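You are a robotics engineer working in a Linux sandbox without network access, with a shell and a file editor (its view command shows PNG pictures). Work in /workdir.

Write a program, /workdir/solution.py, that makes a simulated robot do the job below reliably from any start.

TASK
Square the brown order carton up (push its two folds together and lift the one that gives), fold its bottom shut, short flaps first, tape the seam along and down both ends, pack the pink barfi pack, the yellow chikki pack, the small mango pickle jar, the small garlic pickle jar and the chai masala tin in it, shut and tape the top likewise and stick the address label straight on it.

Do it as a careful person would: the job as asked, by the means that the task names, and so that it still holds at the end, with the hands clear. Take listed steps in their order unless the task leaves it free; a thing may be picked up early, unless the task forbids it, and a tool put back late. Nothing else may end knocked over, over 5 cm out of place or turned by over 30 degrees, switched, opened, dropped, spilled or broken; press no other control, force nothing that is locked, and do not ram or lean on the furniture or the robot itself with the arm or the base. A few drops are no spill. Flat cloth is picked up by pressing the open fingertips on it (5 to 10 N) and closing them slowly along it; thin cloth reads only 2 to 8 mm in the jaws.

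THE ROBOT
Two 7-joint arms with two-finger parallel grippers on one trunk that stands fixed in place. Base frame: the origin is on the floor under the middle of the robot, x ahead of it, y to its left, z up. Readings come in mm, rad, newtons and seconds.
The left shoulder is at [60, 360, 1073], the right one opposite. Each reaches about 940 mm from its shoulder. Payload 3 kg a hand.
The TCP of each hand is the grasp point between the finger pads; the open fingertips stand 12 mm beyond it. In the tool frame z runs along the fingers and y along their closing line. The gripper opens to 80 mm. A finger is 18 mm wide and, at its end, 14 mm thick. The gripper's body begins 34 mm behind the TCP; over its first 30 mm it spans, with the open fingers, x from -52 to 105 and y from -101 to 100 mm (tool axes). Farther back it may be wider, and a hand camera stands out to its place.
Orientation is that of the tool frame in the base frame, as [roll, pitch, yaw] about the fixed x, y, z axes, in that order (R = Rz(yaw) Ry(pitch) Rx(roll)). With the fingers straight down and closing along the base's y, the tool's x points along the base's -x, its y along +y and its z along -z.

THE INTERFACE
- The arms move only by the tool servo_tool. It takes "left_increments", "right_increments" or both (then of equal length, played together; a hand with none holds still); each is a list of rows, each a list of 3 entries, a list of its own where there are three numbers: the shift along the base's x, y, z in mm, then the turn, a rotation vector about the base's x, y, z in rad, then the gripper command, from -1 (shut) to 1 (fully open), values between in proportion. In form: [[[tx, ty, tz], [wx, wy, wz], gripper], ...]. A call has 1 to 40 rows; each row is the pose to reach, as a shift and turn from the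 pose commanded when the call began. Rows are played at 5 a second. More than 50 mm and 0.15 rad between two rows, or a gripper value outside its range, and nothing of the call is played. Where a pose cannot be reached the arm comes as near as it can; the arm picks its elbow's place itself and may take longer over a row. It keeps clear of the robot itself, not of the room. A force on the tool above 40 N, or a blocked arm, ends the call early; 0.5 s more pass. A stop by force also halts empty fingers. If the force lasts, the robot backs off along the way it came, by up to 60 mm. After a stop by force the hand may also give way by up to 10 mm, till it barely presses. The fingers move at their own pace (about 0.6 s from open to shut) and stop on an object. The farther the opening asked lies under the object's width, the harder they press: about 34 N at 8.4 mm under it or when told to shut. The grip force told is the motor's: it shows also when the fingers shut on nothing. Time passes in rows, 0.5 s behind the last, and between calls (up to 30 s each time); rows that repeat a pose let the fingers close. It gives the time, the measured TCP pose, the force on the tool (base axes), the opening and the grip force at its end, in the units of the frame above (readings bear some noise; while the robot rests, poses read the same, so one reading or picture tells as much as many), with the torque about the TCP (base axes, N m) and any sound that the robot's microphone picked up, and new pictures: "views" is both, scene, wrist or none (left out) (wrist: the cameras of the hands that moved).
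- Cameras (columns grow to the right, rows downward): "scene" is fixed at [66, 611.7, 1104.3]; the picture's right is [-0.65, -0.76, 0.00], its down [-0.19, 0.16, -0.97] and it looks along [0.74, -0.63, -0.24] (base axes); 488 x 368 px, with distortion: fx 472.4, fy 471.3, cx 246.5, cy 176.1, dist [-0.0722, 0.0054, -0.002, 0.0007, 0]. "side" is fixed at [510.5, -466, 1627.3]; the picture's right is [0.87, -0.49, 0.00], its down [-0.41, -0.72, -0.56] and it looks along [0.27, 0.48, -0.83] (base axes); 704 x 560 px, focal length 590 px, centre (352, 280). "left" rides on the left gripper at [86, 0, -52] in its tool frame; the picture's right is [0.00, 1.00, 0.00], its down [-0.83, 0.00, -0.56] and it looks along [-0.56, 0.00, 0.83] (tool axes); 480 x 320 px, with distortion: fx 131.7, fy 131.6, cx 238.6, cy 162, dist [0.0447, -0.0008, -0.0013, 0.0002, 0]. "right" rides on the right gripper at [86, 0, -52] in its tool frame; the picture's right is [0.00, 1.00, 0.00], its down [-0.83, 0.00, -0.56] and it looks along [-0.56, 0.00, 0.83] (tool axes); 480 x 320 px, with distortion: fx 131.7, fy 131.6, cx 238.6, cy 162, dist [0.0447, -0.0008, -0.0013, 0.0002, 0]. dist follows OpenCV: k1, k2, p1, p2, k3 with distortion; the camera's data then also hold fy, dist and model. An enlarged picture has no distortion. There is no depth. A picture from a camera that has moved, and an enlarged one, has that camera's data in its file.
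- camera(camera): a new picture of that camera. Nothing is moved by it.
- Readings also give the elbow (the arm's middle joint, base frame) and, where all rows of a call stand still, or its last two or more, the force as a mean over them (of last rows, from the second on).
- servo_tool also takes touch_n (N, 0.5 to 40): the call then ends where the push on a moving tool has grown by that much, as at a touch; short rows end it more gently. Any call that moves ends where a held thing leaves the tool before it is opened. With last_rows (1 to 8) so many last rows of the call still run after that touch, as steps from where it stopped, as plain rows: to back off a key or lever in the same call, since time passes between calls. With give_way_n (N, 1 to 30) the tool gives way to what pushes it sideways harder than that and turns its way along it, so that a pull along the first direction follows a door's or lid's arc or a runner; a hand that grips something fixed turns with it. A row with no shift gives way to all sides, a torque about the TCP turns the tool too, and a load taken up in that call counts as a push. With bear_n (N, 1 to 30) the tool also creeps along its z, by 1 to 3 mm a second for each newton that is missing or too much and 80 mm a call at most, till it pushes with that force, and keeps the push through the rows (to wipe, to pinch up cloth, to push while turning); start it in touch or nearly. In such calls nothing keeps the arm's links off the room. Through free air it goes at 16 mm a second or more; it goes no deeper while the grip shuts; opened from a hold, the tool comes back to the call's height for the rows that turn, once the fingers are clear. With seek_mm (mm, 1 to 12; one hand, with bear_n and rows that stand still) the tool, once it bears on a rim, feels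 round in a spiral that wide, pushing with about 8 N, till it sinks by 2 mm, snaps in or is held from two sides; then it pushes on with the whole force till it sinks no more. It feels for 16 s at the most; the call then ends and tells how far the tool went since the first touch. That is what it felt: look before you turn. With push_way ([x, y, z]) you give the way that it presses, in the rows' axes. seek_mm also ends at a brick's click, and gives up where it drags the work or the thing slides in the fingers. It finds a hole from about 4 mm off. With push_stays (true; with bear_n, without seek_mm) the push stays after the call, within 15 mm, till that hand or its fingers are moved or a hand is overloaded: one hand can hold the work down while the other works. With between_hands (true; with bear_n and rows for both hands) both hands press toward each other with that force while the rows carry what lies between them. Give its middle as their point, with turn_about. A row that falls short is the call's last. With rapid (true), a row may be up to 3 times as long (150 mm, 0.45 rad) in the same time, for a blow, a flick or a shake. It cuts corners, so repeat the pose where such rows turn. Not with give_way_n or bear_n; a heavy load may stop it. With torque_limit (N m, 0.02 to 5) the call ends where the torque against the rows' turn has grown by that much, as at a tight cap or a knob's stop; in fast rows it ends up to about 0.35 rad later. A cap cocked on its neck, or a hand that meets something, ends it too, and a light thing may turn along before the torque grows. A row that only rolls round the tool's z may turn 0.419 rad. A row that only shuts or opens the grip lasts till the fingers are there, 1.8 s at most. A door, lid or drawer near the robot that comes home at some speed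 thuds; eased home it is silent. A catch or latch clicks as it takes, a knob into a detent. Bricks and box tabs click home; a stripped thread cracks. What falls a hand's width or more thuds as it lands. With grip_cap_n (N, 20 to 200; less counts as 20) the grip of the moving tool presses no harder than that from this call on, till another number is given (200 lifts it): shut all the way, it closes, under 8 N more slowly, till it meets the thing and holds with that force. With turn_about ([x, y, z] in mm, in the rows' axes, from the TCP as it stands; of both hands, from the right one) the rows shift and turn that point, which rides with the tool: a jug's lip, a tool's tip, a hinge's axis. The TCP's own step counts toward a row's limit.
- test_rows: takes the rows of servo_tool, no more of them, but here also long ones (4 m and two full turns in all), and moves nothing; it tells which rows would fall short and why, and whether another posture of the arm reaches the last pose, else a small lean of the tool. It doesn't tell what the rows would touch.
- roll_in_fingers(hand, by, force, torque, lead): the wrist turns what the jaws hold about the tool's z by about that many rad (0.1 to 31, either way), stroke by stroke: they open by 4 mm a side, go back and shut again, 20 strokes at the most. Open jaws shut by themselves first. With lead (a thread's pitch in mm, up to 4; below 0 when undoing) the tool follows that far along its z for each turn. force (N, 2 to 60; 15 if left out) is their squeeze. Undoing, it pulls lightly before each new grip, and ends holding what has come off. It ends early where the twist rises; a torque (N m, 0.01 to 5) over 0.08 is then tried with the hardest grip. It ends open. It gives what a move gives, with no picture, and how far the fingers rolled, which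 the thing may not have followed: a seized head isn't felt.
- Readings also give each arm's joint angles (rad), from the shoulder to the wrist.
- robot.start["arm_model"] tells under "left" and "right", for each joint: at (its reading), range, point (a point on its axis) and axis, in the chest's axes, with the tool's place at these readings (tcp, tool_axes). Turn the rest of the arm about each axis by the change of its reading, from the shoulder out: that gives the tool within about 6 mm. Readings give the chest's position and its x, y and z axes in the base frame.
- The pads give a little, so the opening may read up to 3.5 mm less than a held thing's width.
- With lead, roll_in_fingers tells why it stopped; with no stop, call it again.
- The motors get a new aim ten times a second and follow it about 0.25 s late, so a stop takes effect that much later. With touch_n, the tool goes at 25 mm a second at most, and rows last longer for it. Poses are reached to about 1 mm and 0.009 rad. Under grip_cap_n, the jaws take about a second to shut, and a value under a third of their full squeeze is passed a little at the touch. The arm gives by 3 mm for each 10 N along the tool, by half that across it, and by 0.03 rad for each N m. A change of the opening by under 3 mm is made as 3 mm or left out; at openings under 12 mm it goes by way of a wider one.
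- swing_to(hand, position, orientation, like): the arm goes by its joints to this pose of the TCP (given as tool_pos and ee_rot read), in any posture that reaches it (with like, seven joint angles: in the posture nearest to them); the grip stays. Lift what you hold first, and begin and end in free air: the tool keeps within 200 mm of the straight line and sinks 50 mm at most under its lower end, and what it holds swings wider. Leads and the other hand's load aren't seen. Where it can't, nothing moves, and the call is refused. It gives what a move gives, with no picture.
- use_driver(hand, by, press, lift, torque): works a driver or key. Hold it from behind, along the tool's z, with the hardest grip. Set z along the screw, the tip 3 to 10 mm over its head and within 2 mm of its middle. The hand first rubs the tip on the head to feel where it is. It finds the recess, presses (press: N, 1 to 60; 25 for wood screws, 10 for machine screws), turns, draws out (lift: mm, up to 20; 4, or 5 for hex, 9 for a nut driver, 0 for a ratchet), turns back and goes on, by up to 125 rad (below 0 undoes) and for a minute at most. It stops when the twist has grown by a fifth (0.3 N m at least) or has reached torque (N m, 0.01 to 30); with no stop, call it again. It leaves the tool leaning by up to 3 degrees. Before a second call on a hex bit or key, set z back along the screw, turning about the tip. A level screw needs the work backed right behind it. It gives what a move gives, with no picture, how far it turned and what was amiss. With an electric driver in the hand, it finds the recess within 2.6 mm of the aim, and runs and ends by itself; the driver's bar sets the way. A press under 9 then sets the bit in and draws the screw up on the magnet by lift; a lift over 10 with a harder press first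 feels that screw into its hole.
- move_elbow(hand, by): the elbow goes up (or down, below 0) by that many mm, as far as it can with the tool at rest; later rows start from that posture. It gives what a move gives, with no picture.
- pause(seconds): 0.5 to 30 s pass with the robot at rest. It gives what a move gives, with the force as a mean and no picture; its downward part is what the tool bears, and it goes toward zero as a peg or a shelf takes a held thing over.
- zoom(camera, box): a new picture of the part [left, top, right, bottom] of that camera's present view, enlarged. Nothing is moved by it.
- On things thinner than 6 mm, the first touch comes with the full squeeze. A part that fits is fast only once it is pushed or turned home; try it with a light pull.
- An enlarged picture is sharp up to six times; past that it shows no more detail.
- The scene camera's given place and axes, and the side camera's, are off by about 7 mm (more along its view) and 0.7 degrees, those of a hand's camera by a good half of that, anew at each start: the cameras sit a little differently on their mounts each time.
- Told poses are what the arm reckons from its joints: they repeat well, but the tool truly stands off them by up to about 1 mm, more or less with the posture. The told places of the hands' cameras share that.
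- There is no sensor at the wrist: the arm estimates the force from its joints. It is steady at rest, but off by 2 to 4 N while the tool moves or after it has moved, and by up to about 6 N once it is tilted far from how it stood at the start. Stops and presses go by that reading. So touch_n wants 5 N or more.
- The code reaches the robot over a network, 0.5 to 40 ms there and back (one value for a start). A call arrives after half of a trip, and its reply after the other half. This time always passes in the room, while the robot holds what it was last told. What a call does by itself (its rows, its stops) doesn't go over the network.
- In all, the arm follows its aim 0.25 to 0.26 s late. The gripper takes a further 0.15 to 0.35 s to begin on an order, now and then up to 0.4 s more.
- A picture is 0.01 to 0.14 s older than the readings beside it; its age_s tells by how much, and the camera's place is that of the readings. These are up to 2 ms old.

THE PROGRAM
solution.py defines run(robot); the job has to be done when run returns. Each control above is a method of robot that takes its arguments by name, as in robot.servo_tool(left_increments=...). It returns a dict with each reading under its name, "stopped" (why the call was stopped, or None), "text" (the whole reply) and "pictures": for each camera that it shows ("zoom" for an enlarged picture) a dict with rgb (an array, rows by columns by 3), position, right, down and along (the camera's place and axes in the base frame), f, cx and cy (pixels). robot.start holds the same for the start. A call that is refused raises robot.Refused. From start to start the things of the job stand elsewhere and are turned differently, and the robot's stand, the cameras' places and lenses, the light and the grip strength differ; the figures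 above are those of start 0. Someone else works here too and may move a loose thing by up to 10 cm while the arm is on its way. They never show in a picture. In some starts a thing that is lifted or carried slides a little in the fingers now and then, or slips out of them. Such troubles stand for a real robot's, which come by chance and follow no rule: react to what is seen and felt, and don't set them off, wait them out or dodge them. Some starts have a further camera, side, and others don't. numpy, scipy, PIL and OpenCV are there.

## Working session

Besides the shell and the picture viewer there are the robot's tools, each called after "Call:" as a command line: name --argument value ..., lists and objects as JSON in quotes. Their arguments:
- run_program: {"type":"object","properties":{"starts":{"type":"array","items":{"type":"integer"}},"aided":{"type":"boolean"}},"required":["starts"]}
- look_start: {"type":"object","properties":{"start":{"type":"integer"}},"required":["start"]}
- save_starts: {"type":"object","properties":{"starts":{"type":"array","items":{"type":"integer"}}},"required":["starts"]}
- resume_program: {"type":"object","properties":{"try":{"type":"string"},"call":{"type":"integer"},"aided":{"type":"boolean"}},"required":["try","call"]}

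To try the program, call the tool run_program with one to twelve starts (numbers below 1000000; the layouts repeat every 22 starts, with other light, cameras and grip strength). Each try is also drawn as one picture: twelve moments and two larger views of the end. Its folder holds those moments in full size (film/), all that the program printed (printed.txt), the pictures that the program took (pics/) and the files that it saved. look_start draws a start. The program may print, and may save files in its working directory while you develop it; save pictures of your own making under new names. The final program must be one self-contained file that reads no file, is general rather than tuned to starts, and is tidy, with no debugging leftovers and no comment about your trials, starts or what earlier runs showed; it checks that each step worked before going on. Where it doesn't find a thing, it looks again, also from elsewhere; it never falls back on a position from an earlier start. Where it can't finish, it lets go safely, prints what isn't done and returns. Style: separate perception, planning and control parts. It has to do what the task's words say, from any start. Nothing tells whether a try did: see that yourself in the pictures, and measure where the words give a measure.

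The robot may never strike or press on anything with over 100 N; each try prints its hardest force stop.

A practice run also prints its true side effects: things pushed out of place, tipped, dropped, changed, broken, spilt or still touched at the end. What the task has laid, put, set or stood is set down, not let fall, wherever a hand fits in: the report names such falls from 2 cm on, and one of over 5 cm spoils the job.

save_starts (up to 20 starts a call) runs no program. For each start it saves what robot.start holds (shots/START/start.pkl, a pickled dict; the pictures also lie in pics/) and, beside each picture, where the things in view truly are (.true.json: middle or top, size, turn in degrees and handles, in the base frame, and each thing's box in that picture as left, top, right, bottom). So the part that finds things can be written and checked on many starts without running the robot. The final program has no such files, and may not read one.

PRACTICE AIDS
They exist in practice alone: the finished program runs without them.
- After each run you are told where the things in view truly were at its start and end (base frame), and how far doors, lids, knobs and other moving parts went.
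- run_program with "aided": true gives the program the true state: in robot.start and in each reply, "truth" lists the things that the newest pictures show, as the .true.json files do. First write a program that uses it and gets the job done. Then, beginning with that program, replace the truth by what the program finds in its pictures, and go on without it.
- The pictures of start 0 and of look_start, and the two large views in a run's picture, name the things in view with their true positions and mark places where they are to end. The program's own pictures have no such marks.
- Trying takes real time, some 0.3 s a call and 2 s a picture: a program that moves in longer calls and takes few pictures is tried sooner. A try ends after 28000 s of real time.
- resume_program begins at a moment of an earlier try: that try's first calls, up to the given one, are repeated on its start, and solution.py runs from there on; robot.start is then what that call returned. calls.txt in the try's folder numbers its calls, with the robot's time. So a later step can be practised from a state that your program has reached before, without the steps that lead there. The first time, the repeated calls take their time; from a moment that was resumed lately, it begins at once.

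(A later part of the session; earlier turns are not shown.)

```bash
cd /workdir; ls; ls src dev; cat src/a_head.py
```

```text
dev
pics
runs
shots
solution.py
src
start0
dev:
base.py
col.py
data.py
e1.py
e10.py
e11.py
e12.py
e13.py
e14.py
e15.py
e16.py
e17.py
e18.py
e19.py
e2.py
e20.py
e21.py
e22.py
e23.py
e24.py
e25.py
e26.py
e27.py
e28.py
e29.py
e3.py
e4.py
e5.py
e6.py
e7.py
e8.py
e9.py
g1.py
g2.py
kin.py
lay.py
lib.py
mk.sh
mont.py
p1.py
pv.py
q1.py
q2.py
q3.py
q4.py
q5.py
r1.py
s1.py
sq.py
t1.py
t2.py
t3.py
t4.py
t5.py
t6.py
viz.py

src:
a_head.py
b_perc.py
c_find.py
"""Makes up, packs, seals and labels the brown order carton.

Lengths are in mm, angles in degrees, forces in N, all in the base frame unless a
carton frame is named (x along the seam away from the robot, y to its left, z up).
The file has four parts: shapes, perception, planning and control; the job comes last.
"""
import itertools
from dataclasses import dataclass, field, replace

import cv2
import numpy as np
from scipy.optimize import least_squares
from scipy.spatial.transform import Rotation

# ======================================================================== shapes

X, Y, Z = np.eye(3)
HANDS = ("left", "right")
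SIDE = {"left": 1, "right": -1}

TABLE = 740.0                       # height of the table's top
BOARD = 3.5                         # thickness of the card
HALF_LONG, HALF_WIDE = 120.0, 85.0  # inside of the carton
HALF_HIGH = 50.0                    # middle of the walls to the long flaps' hinges
FLAP = 86.0
FAR, LEFT, NEAR, RIGHT = range(4)   # order of a carton's flaps


def vec(*values):
    return np.array(values, float)


def unit(v):
    return np.asarray(v, float) / np.linalg.norm(v)


def sind(angle):
    return np.sin(np.radians(angle))


def cosd(angle):
    return np.cos(np.radians(angle))


def rot(axis, angle):
    return Rotation.from_rotvec(unit(axis) * np.radians(angle)).as_matrix()


def turn_between(a, b):
    """Rotation vector (rad) that takes orientation a to b."""
    return Rotation.from_matrix(b @ a.T).as_rotvec()


def wrap(angle, period=360.0):
    return (angle + period / 2) % period - period / 2


def frame(z, x):
    """Orientation with the given z axis and its x axis as near to x as can be."""
    z = unit(z)
    x = unit(x - z * (x @ z))
    return np.column_stack([x, np.cross(z, x), z])


def block(xs, ys, zs):
    return np.array(list(itertools.product(xs, ys, zs)), float)


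def drum(x, y, radius, zs, sides=24):
    angles = np.arange(sides) * 360 / sides
    return np.array([(x + radius * cosd(a), y + radius * sind(a), z) for z in zs for a in angles])


@dataclass
class Place:
    """A frame on the table: its origin and its turn about the vertical."""
    x: float
    y: float
    yaw: float

    @property
    def xy(self):
        return vec(self.x, self.y)

    @property
    def axes(self):
        return rot(Z, self.yaw)

    def world(self, points):
        return np.asarray(points, float) @ self.axes.T + vec(self.x, self.y, TABLE)

    def local(self, points):
        return (np.asarray(points, float) - vec(self.x, self.y, TABLE)) @ self.axes

    def pose(self, point, orientation, width=None):
        return self.world(point), self.axes @ orientation, width

    def shifted(self, x=0.0, y=0.0, yaw=0.0):
        return Place(*self.world((x, y, 0))[:2], self.yaw + yaw)

    def toward(self, other, share):
        return Place(*(self.xy + (other.xy - self.xy) * share), self.yaw + (other.yaw - self.yaw) * share)

    def off(self, other):
        """Distance to another place; a degree counts as 2 mm."""
        return float(np.hypot(np.linalg.norm(self.xy - other.xy), 2 * (self.yaw - other.yaw)))


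LYING = np.column_stack([Y, Z, X])
STANDING = np.eye(3)
ON_END = rot(Y, 90)


@dataclass
class Carton:
    """The carton, placed by the middle of its walls. Flap angles run from 0 (open) to 90 (shut)."""
    place: Place
    stance: np.ndarray
    skew: float = 90.0              # angle between the walls; about 2 when flat
    upper: np.ndarray = field(default_factory=lambda: np.zeros(4))
    lower: float = 0.0

    def panels(self):
        """Walls and flaps as convex parts, about the middle of the walls."""
        along, across = HALF_LONG * X, HALF_WIDE * vec(-cosd(self.skew), sind(self.skew), 0)
        walls, flaps = [], []
        for side, (middle, half) in enumerate(((along, across), (across, -along),
                                               (-along, -across), (-across, along))):
            way = unit(half)
            out = vec(way[1], -way[0], 0)
            length = np.linalg.norm(half)
            hinge = HALF_HIGH - (0 if side in (LEFT, RIGHT) else BOARD)
            walls.append(middle + block((-length, length), (0, BOARD), (-hinge, hinge)) @ [way, out, Z])
            for end, angle in ((1, self.upper[side]), (-1, self.lower)):
                tip = end * Z * cosd(angle) - out * sind(angle)
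                face = out * cosd(angle) + end * Z * sind(angle)
                sheet = block((BOARD - length, length - BOARD), (0, BOARD), (0, FLAP))
                flaps.append(middle + end * hinge * Z + sheet @ [way, face, tip])
        return np.array(walls + flaps) @ self.stance.T

    @property
    def middle(self):
        """Height of the middle of the walls over the table."""
        return -self.panels()[..., 2].min()

    @property
    def rim(self):
        """Height of the upper long flaps' hinges over the table."""
        return self.middle + HALF_HIGH

    def parts(self):
        panels = self.panels()
        return list(self.place.world(panels - panels[..., 2].min() * Z))


@dataclass
class Thing:
    """A rigid thing on the table: convex parts in its own frame, and the colour it is known by."""
    name: str
    colour: str
    shape: list
    place: Place = None

    @property
    def size(self):
        return np.ptp(np.vstack(self.shape), axis=0)

    @property
    def is_round(self):
        return len(self.shape[0]) > 8

    def parts(self):
        return [self.place.world(part) for part in self.shape]


def pack(name, colour, length, width, height):
    return Thing(name, colour, [block((-length / 2, length / 2), (-width / 2, width / 2), (0, height))])


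def jar(name, colour, height):
    return Thing(name, colour, [drum(0, 0, 27, (0, height))])


def job_things():
    """The goods in the order of packing, the tape gun (about its grip point) and the label."""
    goods = [jar("mango pickle jar", "orange", 43), jar("chai masala tin", "green", 42),
             pack("barfi pack", "pink", 100, 55, 36), pack("chikki pack", "yellow", 90, 50, 30),
             jar("garlic pickle jar", "red", 43)]
    gun = Thing("tape gun", "red", [block((-105, 26), (-11, 11), (18, 40)), drum(84, 27, 54, (5, 53)),
                                    drum(190, -33, 12, (2, 56), 12)])
    label = Thing("address label", "white", [block((-57, 57), (-38, 38), (74.8, 75))])
    return goods, gun, label


def feeder_under(label):
    return Thing("label feeder", "dark", [block((-33, 85), (-60, 60), (0, 75))], label.place)
```

```bash
cd /workdir; cat src/b_perc.py; cat src/c_find.py
```

```text
# ==================================================================== perception

TABLE_TINT = vec(-0.17, 0.21)       # log(R/G), log(B/G) of the table under white light
COLOURS = {                         # ranges of hue and of saturation in that plane
    "card": ((-88, -42), (0.17, 1.3)),
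    "floor": ((-40, -5), (0.17, 0.62)),
    "orange": ((-68, -38), (0.52, 9)),
    "red": ((-28, 9), (0.62, 9)),
    "pink": ((12, 50), (0.45, 9)),
    "green": ((-175, -105), (0.22, 9)),
    "yellow": ((-98, -71), (0.8, 9)),
}


def ramp(value, low, high):
    return np.clip((value - low) / (high - low), 0, 1)


class Camera:
    """What is learnt about a hand's camera: how it sits on its mount, and its colour cast."""

    def __init__(self):
        self.mount = np.zeros(6)    # shift (mm) and turn (degrees) in the camera's own axes
        self.cast = None


class View:
    """One picture with its geometry and its colour classes."""

    def __init__(self, picture, camera):
        self.camera = camera
        self.told_position = np.array(picture["position"], float)
        self.told_axes = np.column_stack([picture[k] for k in ("right", "down", "along")])
        self.focal = vec(picture["f"], picture.get("fy", picture["f"]))
        self.centre = vec(picture["cx"], picture["cy"])
        self.dist = np.array(picture.get("dist", np.zeros(5)), float)
        self.rgb = np.asarray(picture["rgb"], np.float32)
        logs = np.log(cv2.GaussianBlur(self.rgb, (0, 0), 0.8) + 4)
        tint = logs[..., [0, 2]] - logs[..., 1:2]
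        if camera.cast is None:
            blue = (tint[..., 1] - tint[..., 0])[:len(tint) * 5 // 8]
            table = blue > np.percentile(blue, 95) - 0.15
            camera.cast = np.median(tint[:len(blue)][table], axis=0) - TABLE_TINT
        self.tint = (tint - camera.cast).astype(np.float32)
        self.light = logs[..., 1]
        self.maps = {}

    @property
    def position(self):
        return self.told_position + self.told_axes @ self.camera.mount[:3]

    @property
    def axes(self):
        return self.told_axes @ Rotation.from_rotvec(np.radians(self.camera.mount[3:])).as_matrix()

    def project(self, points):
        """Pixels of points; those behind or far beside the camera land outside the picture."""
        local = (np.asarray(points, float) - self.position) @ self.axes
        flat = local[..., :2] / np.maximum(local[..., 2:], 1e-3)
        flat = np.clip(flat, -3, 3)
        x, y = flat[..., 0], flat[..., 1]
        k1, k2, p1, p2, k3 = self.dist
        r = x * x + y * y
        gain = 1 + r * (k1 + r * (k2 + r * k3))
        bent = np.stack([x * gain + 2 * p1 * x * y + p2 * (r + 2 * x * x),
                         y * gain + p1 * (r + 2 * y * y) + 2 * p2 * x * y], axis=-1)
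        return np.where(local[..., 2:] > 1, bent * self.focal + self.centre - 0.5, -1e4)

    def holds(self, pixels, margin=2):
        """Whether pixels lie in the picture and above the hand's own fingers."""
        height, width = self.light.shape
        end = vec(width, min(height, self.centre[1] + 0.33 * self.focal[1]))
        return np.all((pixels > margin) & (pixels < end - 1 - margin), axis=-1)

    @staticmethod
    def read(image, pixels):
        """Image values at an array of pixels; zero outside the picture."""
        flat = pixels.reshape(-1, 2).astype(np.float32)
        rows = -(-len(flat) // 1024)
        grid = np.resize(flat, (rows, 1024, 2))
        values = cv2.remap(image, grid, None, cv2.INTER_LINEAR)
        return values.reshape(rows * 1024, *image.shape[2:])[:len(flat)].reshape(pixels.shape[:-1] + image.shape[2:])

    def shows(self, colour):
        """For each pixel, from 0 to 1, how surely it has that colour."""
        if colour not in self.maps:
            self.maps[colour] = self._classify(colour).astype(np.float32)
        return self.maps[colour]

    def _classify(self, colour):
        if colour.startswith("not "):
            return 1 - self.shows(colour[4:])
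        red, blue = self.tint[..., 0], self.tint[..., 1]
        hue, saturation = np.degrees(np.arctan2(blue, red)), np.hypot(red, blue)
        if colour == "table":
            return ramp(saturation, 0.06, 0.14) * ramp(np.abs(wrap(hue - 129)), 55, 35)
        if colour == "white":
            table = self.shows("table") > 0.9
            level = np.median(self.light[table] if table.any() else self.light)
            return ramp(saturation, 0.2, 0.12) * ramp(self.light - level, 0.05, 0.25)
        (low, high), (least, most) = COLOURS[colour]
        return (ramp(hue, low - 4, low + 4) * ramp(hue, high + 4, high - 4)
                * ramp(saturation, 0.85 * least, 1.15 * least) * ramp(saturation, 1.1 * most, 0.9 * most))


def outline(view, parts, spacing):
    """Points on the outline of convex parts as seen in a view.

    Returns for each point its weights on the parts' stacked corners as (first, second,
    share), its pixel and its outward normal in the picture.
    """
    eye, corners = view.position, np.vstack(parts)
    shadow = (corners[:, :2] - eye[:2]) * 300 / np.maximum(eye[2] - corners[:, 2:], 5)
    starts = np.cumsum([0] + [len(part) for part in parts])
    rings = [a + cv2.convexHull(shadow[a:b].astype(np.float32), returnPoints=False).ravel()
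             for a, b in zip(starts, starts[1:])]
    first, second, share = [], [], []
    for ring in rings:
        for i, j in zip(ring, np.roll(ring, -1)):
            count = int(np.linalg.norm(corners[i] - corners[j]) / spacing + 0.5)
            first += [i] * count
            second += [j] * count
            share += list((np.arange(count) + 0.5) / max(count, 1))
    first, second, share = np.array(first), np.array(second), np.array(share)[:, None]
    points = corners[first] * (1 - share) + corners[second] * share
    tangent = shadow[second] - shadow[first]
    outward = tangent[:, ::-1] * (1, -1) / np.maximum(np.linalg.norm(tangent, axis=1, keepdims=True), 1e-6)
    drop = np.maximum(eye[2] - points[:, 2:], 5)
    here = (points[:, :2] - eye[:2]) * 300 / drop
    free = np.ones(len(points), bool)
    for ring, gap in itertools.product(rings, (0.3, 5.0)):
        edge = np.roll(shadow[ring], -1, axis=0) - shadow[ring]
        reach = (here + gap * outward)[:, None] - shadow[ring]
        free &= (edge[:, 0] * reach[..., 1] - edge[:, 1] * reach[..., 0] < 0).any(axis=1)
    pixels = view.project(points)
    way = view.project(points + 0.02 * (corners[second] - corners[first])) - pixels
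    normals = way[:, ::-1] * (1, -1) / np.maximum(np.linalg.norm(way, axis=1, keepdims=True), 1e-6)
    outside = view.project(points + np.c_[outward, np.zeros(len(points))]) - pixels
    normals *= np.sign((normals * outside).sum(axis=1, keepdims=True))
    keep = free & view.holds(pixels, 5)
    return (first[keep], second[keep], share[keep]), pixels[keep], normals[keep]


def find_edges(view, pixels, normals, inside, outside, reach):
    """Searches along the normals for the step from one colour to the other: offsets, and where found."""
    offsets = np.arange(-np.ceil(reach) - 5, np.ceil(reach) + 5.1, 0.5)
    lines = pixels[:, None] + offsets[:, None] * normals[:, None]
    inner, outer = view.read(view.shows(inside), lines), view.read(view.shows(outside), lines)
    index = np.arange(10, len(offsets) - 10)
    step = (np.minimum(inner[:, index - 4], inner[:, index - 6])
            * np.minimum(outer[:, index + 4], outer[:, index + 6]))
    best = index[np.argmax(step - 0.25 * np.abs(offsets[index]) / reach, axis=1)]
    rows = np.arange(len(pixels))[:, None]
    aside = normals[:, None, ::-1] * (1, -1)
    rgb = sum(view.read(view.rgb, lines + k * aside) for k in (-1, 0, 1))
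    contrast = rgb[rows, best[:, None] - 6] - rgb[rows, best[:, None] + 6]
    contrast = contrast if inside == "white" else contrast - contrast.mean(axis=2, keepdims=True)
    signal = (rgb * contrast).sum(axis=2)
    window = best[:, None] + np.arange(-7, 8)
    slope = signal[rows, window - 1] - signal[rows, window + 1]
    weight = np.maximum(slope - 0.4 * slope.max(axis=1, keepdims=True), 0) + 1e-9
    return (offsets[window] * weight).sum(axis=1) / weight.sum(axis=1), step[rows[:, 0], best - 10] > 0.4


def fit_outline(build, start, spread, views, inside, outside="table", spacing=9, reaches=(14, 7, 3, 2)):
    """Fits the values that build() makes parts from to the outlines in the views.

    Returns the values, their standard errors and the share of the outline that was matched.
    """
    start, spread = np.array(start, float), np.array(spread, float)
    values, errors, matched = start, spread, 0.0
    for reach in reaches:
        parts = build(values)
        seen, total = [], 0
        for view in views:
            weights, pixels, normals = outline(view, parts, spacing)
            if len(pixels):
                scale = view.focal[0] / np.linalg.norm(np.vstack(parts).mean(axis=0) - view.position)
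                offsets, found = find_edges(view, pixels, normals, inside, outside, max(2, reach * scale))
                edges = pixels + offsets[:, None] * normals
                seen.append((view, [w[found] for w in weights], edges[found], normals[found], max(0.5, scale * reach / 4)))
                total += len(pixels)

        def misfit(v):
            corners = np.vstack(build(v))
            gaps = [((view.project(corners[i] * (1 - t) + corners[j] * t) - edges) * normals).sum(axis=1) / noise
                    for view, (i, j, t), edges, normals, noise in seen]
            gaps = np.concatenate(gaps + [[]])
            return np.r_[np.sign(gaps) * np.sqrt(np.log1p(gaps ** 2)), (v - start) / spread]

        result = least_squares(lambda v: misfit(values + v), np.zeros(len(values)), max_nfev=12,
                               x_scale=np.minimum(spread, 3), diff_step=None)
        values = values + result.x
        errors = np.sqrt(np.diag(np.linalg.inv(result.jac.T @ result.jac)))
        matched = np.sum(np.abs(result.fun[:-len(values)]) < 1.3) / max(total, 1)
    build(values)
    return values, errors, matched


def evidence(views, colour, points):
    """How well points show a colour, as the mean over the views that hold them."""
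    total, count = 0.0, 0.0
    for view in views:
        pixels = view.project(points)
        held = view.holds(pixels)
        total, count = total + held * view.read(view.shows(colour), pixels), count + held
    return total / np.maximum(count, 1)


def search(views, marks, around, spans, step, turn):
    """The place near a given one where the marks, (colour, points, weight) each, are seen best."""
    for steps in ((step, step, turn), (step / 3, step / 3, turn / 3)):
        xs, ys, yaws = (np.arange(-int(span / s), int(span / s) + 1) * s for span, s in zip(spans, steps))
        shifts = block(xs, ys, [0])
        scores = np.array([sum(weight * evidence(views, colour, around.shifted(yaw=yaw).world(points) + shifts[:, None]).mean(axis=1)
                               for colour, points, weight in marks) for yaw in yaws])
        scores -= 1e-4 * (np.linalg.norm(shifts, axis=1) + np.abs(yaws)[:, None])
        i, j = np.unravel_index(np.argmax(scores), scores.shape)
        around = Place(*(around.xy + shifts[j, :2]), around.yaw + yaws[i])
        spans = (step, step, min(turn, spans[2]))
    return around, scores[i, j]


def border(half_x, half_y, height, count=4):
    """Points along a level rectangle."""
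    along = np.linspace(-1, 1, count)
    return np.unique(np.vstack([block(along, (-1, 1), [1]), block((-1, 1), along, [1])]), axis=0) * (half_x, half_y, height)


def marks_of(thing):
    """Where a thing shows its colour from above, and where beside it that colour ends."""
    top = np.vstack(thing.shape)[:, 2].max()
    if len(thing.shape) > 1:
        return [("red", block(np.linspace(-100, 15, 7), [0], [40]), 0.4), ("red", drum(84, 27, 28, [53], 8), 0.3),
                ("orange", drum(84, 27, 46, [53], 8), 0.3), ("red", block((-90, -50), (-32, 32), [40]), -0.5)]
    if thing.is_round:
        return [(thing.colour, np.vstack([drum(0, 0, r, [top], 8) for r in (13, 22)]), 1.0),
                (thing.colour, drum(0, 0, 42, [top], 12), -1.0)]
    x, y = thing.size[:2] / 2
    return [(thing.colour, border(x - 5, y - 5, top, 5), 1.0), (thing.colour, border(x + 12, y + 12, top, 5), -0.8)]


def find_thing(views, thing, around, spans):
    """The place of a thing within the spans (x, y, yaw) about a place, or None."""
    spans = (*spans[:2], 0 if thing.is_round and len(thing.shape) == 1 else spans[2])
    place, score = search(views, marks_of(thing), around, spans, 12, 12)
    if score < 0.3:
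        return None
    colours = ("white", "not white") if thing.colour == "white" else ("not table", "table")
    values, errors, matched = fit_outline(lambda v: replace(thing, place=Place(*v)).parts(),
                                          (place.x, place.y, place.yaw), (8, 8, 6 if spans[2] else 0.1),
                                          views, *colours, spacing=5, reaches=(8, 4, 2))
    return Place(*values) if matched > 0.35 and errors[:2].max() < 2 else None


def carton_marks(carton):
    """Points spread over the carton's panels, in its place's frame."""
    corners = carton.place.local(np.array(carton.parts())).reshape(-1, 2, 2, 2, 3).mean(axis=2)
    shares = np.array([(1 - s, s) for s in (0.06, 0.5, 0.94)])
    points = np.einsum("ia,jb,pabk->pijk", shares, shares, corners).reshape(-1, 3)
    return [("card", points, 1.0), ("table", points, -0.5)]


def calibrate(views, cameras):
    """Finds the flat carton in views of both hands, and with it how their cameras sit."""
    flat = Carton(Place(700, -40, 0), LYING, skew=2)
    place, score = search(views, carton_marks(flat), flat.place, (160, 160, 30), 20, 6)

    def build(values):
        for camera, mount in zip(cameras, values[3:].reshape(-1, 6)):
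            camera.mount = mount
        return replace(flat, place=Place(*values[:3])).parts()

    values, _, matched = fit_outline(build, np.r_[place.x, place.y, place.yaw, np.zeros(12)],
                                     [30, 30, 8] + [3, 3, 3, 0.4, 0.4, 0.4] * 2, views, "card",
                                     reaches=(20, 12, 6, 3, 2))
    return replace(flat, place=Place(*values[:3])) if score > 0.6 and matched > 0.55 else None


def cover(views, carton):
    """Area of card less area of anything else, in pixels, that the carton would hide in the views."""
    total = 0.0
    for view in views:
        mask = np.zeros(view.light.shape, np.uint8)
        for pixels in view.project(np.array(carton.parts())):
            if pixels.min() > -5e3:
                cv2.fillConvexPoly(mask, cv2.convexHull((pixels * 8).astype(np.int32)), 1, shift=3)
        rows = int(view.centre[1] + 0.33 * view.focal[1])
        total += (2 * view.shows("card")[:rows] - 1)[mask[:rows] > 0].sum()
    return total


def find_carton(views, expected, loose_flaps=False, loose_walls=False):
    """The carton as it is, starting from how it is expected; None where it doesn't look like that."""
    place, score = search(views, carton_marks(expected), expected.place, (130, 130, 18), 16, 6)
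    carton = replace(expected, place=place)
    spread = [10, 10, 5, 6 if loose_walls else 0.3] + [10 if loose_flaps else 1] * 4

    def build(values):
        return replace(expected, place=Place(*values[:3]), skew=values[3], upper=values[4:])

    def refine(start, reaches):
        values, errors, matched = fit_outline(
            lambda v: build(v).parts(), np.r_[start.place.xy, start.place.yaw, start.skew, start.upper],
            spread, views, "card", "not card", reaches=reaches)
        return build(values), errors, matched

    carton, errors, matched = refine(carton, (16, 8, 4))
    if loose_flaps:
        for side in range(4):
            def with_angle(angle):
                return replace(carton, upper=np.where(np.arange(4) == side, angle, carton.upper))
            angles = np.r_[carton.upper[side], np.arange(-40, 91, 5)]
            carton = with_angle(max(angles, key=lambda a: cover(views, with_angle(a)) - 0.5 * abs(a - angles[0])))
    carton, errors, matched = refine(carton, (5, 3, 2))
    return carton if score > 0.5 and matched > 0.45 and errors[:3].max() < 1.5 else None
```

```bash
cd /workdir/dev; cat base.py lib.py p1.py mk.sh
```

```text
import numpy as np, cv2, json, pickle, time
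from scipy.spatial.transform import Rotation as Rot
X,Y,Z=np.eye(3)
def unit(v):
    v=np.asarray(v,float); return v/np.linalg.norm(v)
def rot(axis,deg): return Rot.from_rotvec(unit(axis)*np.radians(deg)).as_matrix()
def frame(z,y=None,x=None):
    z=unit(z)
    if y is not None:
        x=unit(np.cross(y,z))
    else:
        x=unit(np.asarray(x,float)-z*np.dot(x,z))
    return np.column_stack([x,np.cross(z,x),z])
def rv(R): return Rot.from_matrix(R).as_rotvec()
DOWN=frame(-Z,y=Y)
def V(*a): return np.array(a,float)
np.set_printoptions(precision=1,suppress=True,linewidth=200)
def lean_yaw(h,R):
    z=R[:,2]; a=np.cross(-Z,z); n=np.linalg.norm(a); lean=a/n*np.arctan2(n,-z[2]) if n>1e-9 else np.zeros(3)
    M=Rot.from_rotvec(-lean).as_matrix()@R@DOWN.T; yaw=np.arctan2(M[1,0],M[0,0]); mid=np.radians(-40 if h=='left' else 40)
    return np.r_[lean[:2],(yaw-mid+np.pi)%(2*np.pi)-np.pi+mid]
def from_ly(v): return Rot.from_rotvec([v[0],v[1],0]).as_matrix()@Rot.from_rotvec([0,0,v[2]]).as_matrix()@DOWN
def blend(h,A,B):
    d=rv(B@A.T)
    if np.linalg.norm(d)<.8: return (lambda k: Rot.from_rotvec(d*k).as_matrix()@A),np.linalg.norm(d)
    a,b=lean_yaw(h,A),lean_yaw(h,B); f=lambda k: from_ly(a+(b-a)*k)
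    return f,max(np.linalg.norm(rv(f(k+.1)@f(k).T)) for k in np.arange(10)/10)*10
class Short(Exception): pass
class Bot:
    def __init__(s,robot):
        s.r=robot; s.last=robot.start; s.cmd={}; s.g={}; s.n=0
        for h in('left','right'):
            s.sync(h); w=s.last[h+'_width']
            s.g[h]=-1. if s.last[h+'_grasp_force']>5 else w/40-1
        s.v={}; s.pics=robot.start.get('pictures')
        if RESUME: s.n,s.cmd,s.g,s.v,s.pics=pickle.loads(RESUME)
        s.pics={c:{**p,'rgb':p['rgb'][:,:,:0]} for c,p in s.pics.items()}
    def save(s):
        with open('state.pk','ab') as f: pickle.dump((s.n,s.cmd,s.g,s.v,s.pics),f)
    def pos(s,h): return np.array(s.last[h+'_tool_pos'],float)
    def R(s,h): return Rot.from_euler('xyz',s.last[h+'_ee_rot']).as_matrix()
    def F(s,h): return np.array(s.last[h+'_force'],float)
    def sync(s,h): s.cmd[h]=(s.pos(h),s.R(h))
    def go(s,left=None,right=None,step=30,turn=.12,hold=0,quiet=False,**kw):
        """left/right: list of (p,R,g); None entries keep"""
        W={h:([w] if isinstance(w,tuple) else w) for h,w in(('left',left),('right',right)) if w is not None}
        n=len(next(iter(W.values())))
        cur={h:(*s.cmd[h],s.g[h]) for h in W}; rows={h:[] for h in W}
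        for i in range(n):
            nx={}
            for h in W:
                w=tuple(W[h][i])+(None,None)
                nx[h]=tuple(cur[h][k] if w[k] is None else (np.array(w[k],float) if k<2 else w[k]) for k in range(3))
            bl={h:blend(h,cur[h][1],nx[h][1]) for h in W}
            m=max(1,*[int(np.ceil(max(np.linalg.norm(nx[h][0]-cur[h][0])/step,bl[h][1]/turn)-1e-6)) for h in W])
            for h in W:
                for k in range(1,m+1):
                    rows[h].append((cur[h][0]+(nx[h][0]-cur[h][0])*k/m,bl[h][0](k/m),nx[h][2]))
            cur=nx
        for h in W: rows[h]+=[rows[h][-1]]*hold
        N=len(next(iter(rows.values()))); views=kw.pop('views',None)
        for a in range(0,N,40):
            args={h+'_increments':[[(p-s.cmd[h][0]).tolist(),rv(R@s.cmd[h][1].T).tolist(),float(g)] for p,R,g in rows[h][a:a+40]] for h in W}
            if views and a+40>=N: args['views']=views
            s.last=s.r.servo_tool(**args,**kw); s.n+=1
            for h in W:
                p,R,g=rows[h][a:a+40][-1]; s.cmd[h]=(p,R); s.g[h]=g
            extra=[l for l in s.last['text'].split('\n') if not l.startswith(('time_s','left_','right_','chest','stopped in')) and 'joints allow' not in l]
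            short='out of reach' in s.last['text']
            if not quiet or s.last['stopped'] or short:
                print(f"#{s.n} t={s.last['time_s']:.0f}",*[f"{h[0]} {s.pos(h)} e{s.pos(h)-s.cmd[h][0]} a{np.degrees(np.linalg.norm(rv(s.R(h)@s.cmd[h][1].T))):.1f} F{s.F(h)} w{s.last[h+'_width']}" for h in W],(s.last['stopped'] or '')[:90],' '.join(extra)[:300])
            if short: s.save(); raise Short()
            if s.last['stopped'] or 'bear_n' in kw or 'give_way_n' in kw:
                for h in W: s.sync(h)
            if quiet and a+40>=N and not getattr(s,'nosync',0):
                for h in W:
                    if np.linalg.norm(s.pos(h)-s.cmd[h][0])>2.5 and np.linalg.norm(s.F(h))<9: s.sync(h)
            s.save()
            if s.last['stopped']: break
        return s.last
    def grip(s,h,g,**kw): return s.go(**{h:(None,None,g)},hold=3,**kw)
    def swing(s,h,p,R,like=None):
        kw={} if like is None else dict(like=list(map(float,like)))
        s.last=s.r.swing_to(hand=h,position=list(map(float,p)),orientation=Rot.from_matrix(R).as_euler('xyz').tolist(),**kw); s.n+=1
        s.sync(h); s.save(); print(f'#{s.n} swing',h,s.pos(h),np.round(s.last[h+'_joint angles'],2).tolist(),s.last['stopped'])
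    def cam(s,c):
        r=s.r.camera(camera=c); s.n+=1; s.truth=r.get('truth'); return r['pictures'][c]
    def zoom(s,c,box):
        r=s.r.zoom(camera=c,box=[int(b) for b in box]); s.n+=1; s.truth=r.get('truth'); return r['pictures']['zoom']
    def zoom_at(s,c,p,size,pic=None):
        pic=pic or s.pics[c]
        d=np.array(p)-pic['position']; z=d@pic['along']; u=pic['cx']+pic['f']*(d@pic['right'])/z; v=pic['cy']+pic['f']*(d@pic['down'])/z
        H,W=pic['rgb'].shape[:2]; a=min(size*pic['f']/z/2,W/2); b=a*H/W
        u=np.clip(u,a,W-a); v=np.clip(v,b,H-b)
        return s.zoom(c,[u-a,v-b,u+a,v+b])
    def tell(s,*keys):
        T=s.truth; T=T['things'] if isinstance(T,dict) else T
        o=[]
        for t in T or []:
            n=t['name'].replace('brown order carton','C')
            if keys and not any(k in n for k in keys): continue
            if 'now' in t: o.append(f"{n[2:]}={t['now']:.1f}")
            else: o.append(f"{n} {t.get('centre',t.get('top'))} yaw{t.get('yaw')} tilt{t.get('tilt')}")
        print('   T:','; '.join(o))
        return {t['name']:t for t in T or []}
TZ=740.
def clamp_pose(h,c,M,half,tau,off=V(0,0,0)):
    """M: rotation of the grip frame (x=-camera side, y=squeeze axis to left)"""
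    s=1 if h=='left' else -1; t=np.radians(tau)
    R=frame(-s*Y*np.cos(t)+X*np.sin(t),x=-X)
    return (c+M@(off+s*Y*(half+12*np.cos(t)+9*abs(np.sin(t)))),M@R)
def both(f): return dict(left=f('left'),right=f('right'))
def show(b,c,size=600,cam='scene',*k):
    b.zoom_at(cam,c,size); T=b.truth; T=T['things'] if isinstance(T,dict) else T
    o=[]
    for t in T:
        n=t['name'].replace('brown order carton','C')
        if n=='C': o.append(f"C{t['centre']} yaw{t['yaw']} tilt{t['tilt']}")
        elif n=='C inside': o.append(f"in{t['top']} yaw{t['yaw']}")
        elif 'now' in t and abs(t['now'])>1.5: o.append(f"{''.join(w[0] if i!=1 else w[:2] for i,w in enumerate(n[2:].split()))}={t['now']:.0f}")
        elif any(x in n for x in k): o.append(f"{n} {t.get('centre')} yaw{t.get('yaw')} tilt{t.get('tilt')}")
    print('   T:',' '.join(o)); return {t['name']:t for t in T}
def truth(r):
    T=r['truth']; T=T['things'] if isinstance(T,dict) else T
    return {t['name']:t for t in T}
class Lay:
    def __init__(s,O,psi): s.O=V(O[0],O[1],TZ); s.psi=psi; s.C=rot(Z,psi)
    def pose(s,p,R,g=None): return (s.O+s.C@np.array(p,float),s.C@R,g)
    def mix(s,o,k): return Lay(s.O+(o.O-s.O)*k,s.psi+(o.psi-s.psi)*k)
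RL=rot(Z,-90)@DOWN; RR=rot(Z,90)@DOWN
def st(L,th,dz=3):
    t=np.radians(th); I=lambda xs,ys: np.interp(th,xs,ys)
    pre=I([2,10,20,35,90],[14,11,5,1.5,1]); tl=I([40,65],[0,14])
    hov=np.radians(I([2,12,30,65,80],[0,0,1.8,1.8,0]))
    Q=lambda y,z: V(0,120+(y*np.cos(hov)+z*np.sin(hov)),z*np.cos(hov)-y*np.sin(hov))
    corner=Q(-240-170*np.cos(t)-3.5*np.sin(t),3.5+170*np.sin(t))+V(0,0,I([2,30],[4.5,3]))
    Rl=rot(X,-tl)@RL
    tip=Rl@V(-9,0,12); z=2+18*np.sin(np.radians(tl))-tip[2]+I([72,85],[0,6]); blk=Rl@V(-52,0,-44)
    y=max(120+I([2,45],[-1.5,2.5])-tip[1],120+3.5/np.sin(t+hov)-(z+blk[2]-3.5)/np.tan(t+hov)-blk[1])
    return L.pose((0,y-pre,z),Rl),L.pose(corner+V(0,-9+pre,0),RR)
def square(b,L,G):
    b.go(left=L.pose((0,136,120),RL,.2),right=L.pose((0,-312,120),RR,.2),quiet=True)
    b.go(left=[L.pose((0,136,14),RL),L.pose((0,129,14),RL)],right=[L.pose((0,-312,14),RR),L.pose((0,-301,14),RR)],step=15,quiet=True)
    b.go(left=L.pose((0,113.5,14),RL),right=L.pose((0,-284.3,14),RR),step=3,hold=2)
    def play(S): b.go(left=[s[0] for s in S],right=[s[1] for s in S],step=8,hold=2); return not b.last['stopped']
    if not play([st(L,t) for t in range(5,41,5)]): return
    if not play([st(L.mix(G,k),40) for k in np.linspace(0,1,6)]): return
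    if not play([st(G,t) for t in(45,50,55,60,65,70,75,78)]): return
    c=G.O+V(0,0,90); show(b,c)
    Rr=rot(X,10)@RR
    def rt(th,d):
        t=np.radians(th); r=170-d
        return G.pose(V(0,2-120-r*np.cos(t)-3.5*np.sin(t),3.5+r*np.sin(t))-Rr@V(-9,0,12),Rr)
    b.go(left=[st(G,t)[0] for t in(83,90)],right=[rt(83,12),rt(90,14)],step=6,quiet=True)
    b.go(right=rt(90,45),step=6,hold=2,quiet=True)
    b.go(right=rt(90,66),step=3,touch_n=12); show(b,c)
    l0=b.cmd['left'][0]
    def top(th,pre):
        t=np.radians(th); return G.pose((0,50-170*np.cos(t),7+(170-pre)*np.sin(t)+12),RL,.2)
    b.go(left=[(l0+V(0,15,8),),(l0+V(0,30,80),),(l0+V(0,30,200),RL),top(90,-15)],step=25,quiet=True)
    b.go(left=top(90,4),step=4,hold=2)
    r0=b.cmd['right'][0]
    b.go(right=[(r0+V(0,-10,10),),(r0+V(0,-100,60),)],step=20,quiet=True)
    b.go(left=[top(t,4) for t in(95,100,110,120,126,131)],step=10,hold=2); show(b,c)
    b.r.pause(seconds=30); b.n+=1
    b.go(left=[top(t,4) for t in(126,120,110,100,90)]+[top(90,-15)],step=10,hold=4); T=show(b,c)
    return T
def stand(b,T):
    t=T['brown order carton']; C=rot(Z,t['yaw']+90); c0=V(*t['centre'])+V(0,0,86.5); off=V(0,0,32)
    b.go(left=[(c0+V(0,190,180),None,0),clamp_pose('left',c0+V(0,0,60),C,150,20,off)],right=[(c0+V(0,-200,120),None,0),clamp_pose('right',c0+V(0,0,60),C,150,20,off)],quiet=True)
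    b.go(**both(lambda h:[clamp_pose(h,c0,C,135,20,off)]),step=15,quiet=True)
    b.go(**both(lambda h:[clamp_pose(h,c0,C,117,20,off)]),step=3,hold=2)
    def low(a):
        t=np.radians(a); return V(c0[0]+a/90*(690-c0[0]),c0[1],740+8+136.5*np.sin(t)+88.5*np.cos(t))
    for aa in((0,10,20,30,40,50),(60,70,80,90)):
        b.go(**both(lambda h:[clamp_pose(h,low(a),C@rot(Y,a),117,20,off) for a in aa]),step=15,turn=.1,hold=1); show(b,low(45))
    c=low(90)-V(0,0,8); M=C@rot(Y,90)
    b.go(**both(lambda h:[clamp_pose(h,c,M,117,20,off)]),step=3,hold=1)
    b.go(**both(lambda h:[clamp_pose(h,c,M,130,20,off),clamp_pose(h,c+V(0,0,20),M,190,20,off)]),step=10,quiet=True); return show(b,c)
#!/bin/bash
# mk.sh file [run call]
cd /workdir/dev; python3 - "$@" <<'P'
import sys,pickle,glob
st=None
if len(sys.argv)>2:
    d=glob.glob(f'/workdir/runs/{sys.argv[2]}*')[0]; f=open(glob.glob(d+'/**/state.pk',recursive=True)[0],'rb'); n=int(sys.argv[3])
    while True:
        try: x=pickle.load(f)
        except EOFError: break
        if x[0]<=n: st=x
    print(d,'state of call',st[0]); st=pickle.dumps((n,)+st[1:])
open('../solution.py','w').write(f'RESUME={st!r}\n'+open('base.py').read()+''.join(open(x).read() for x in sys.argv[1].split(','))+'''
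_run=run
def run(robot):
    try: _run(robot)
    except Short: pass
''')
P
```

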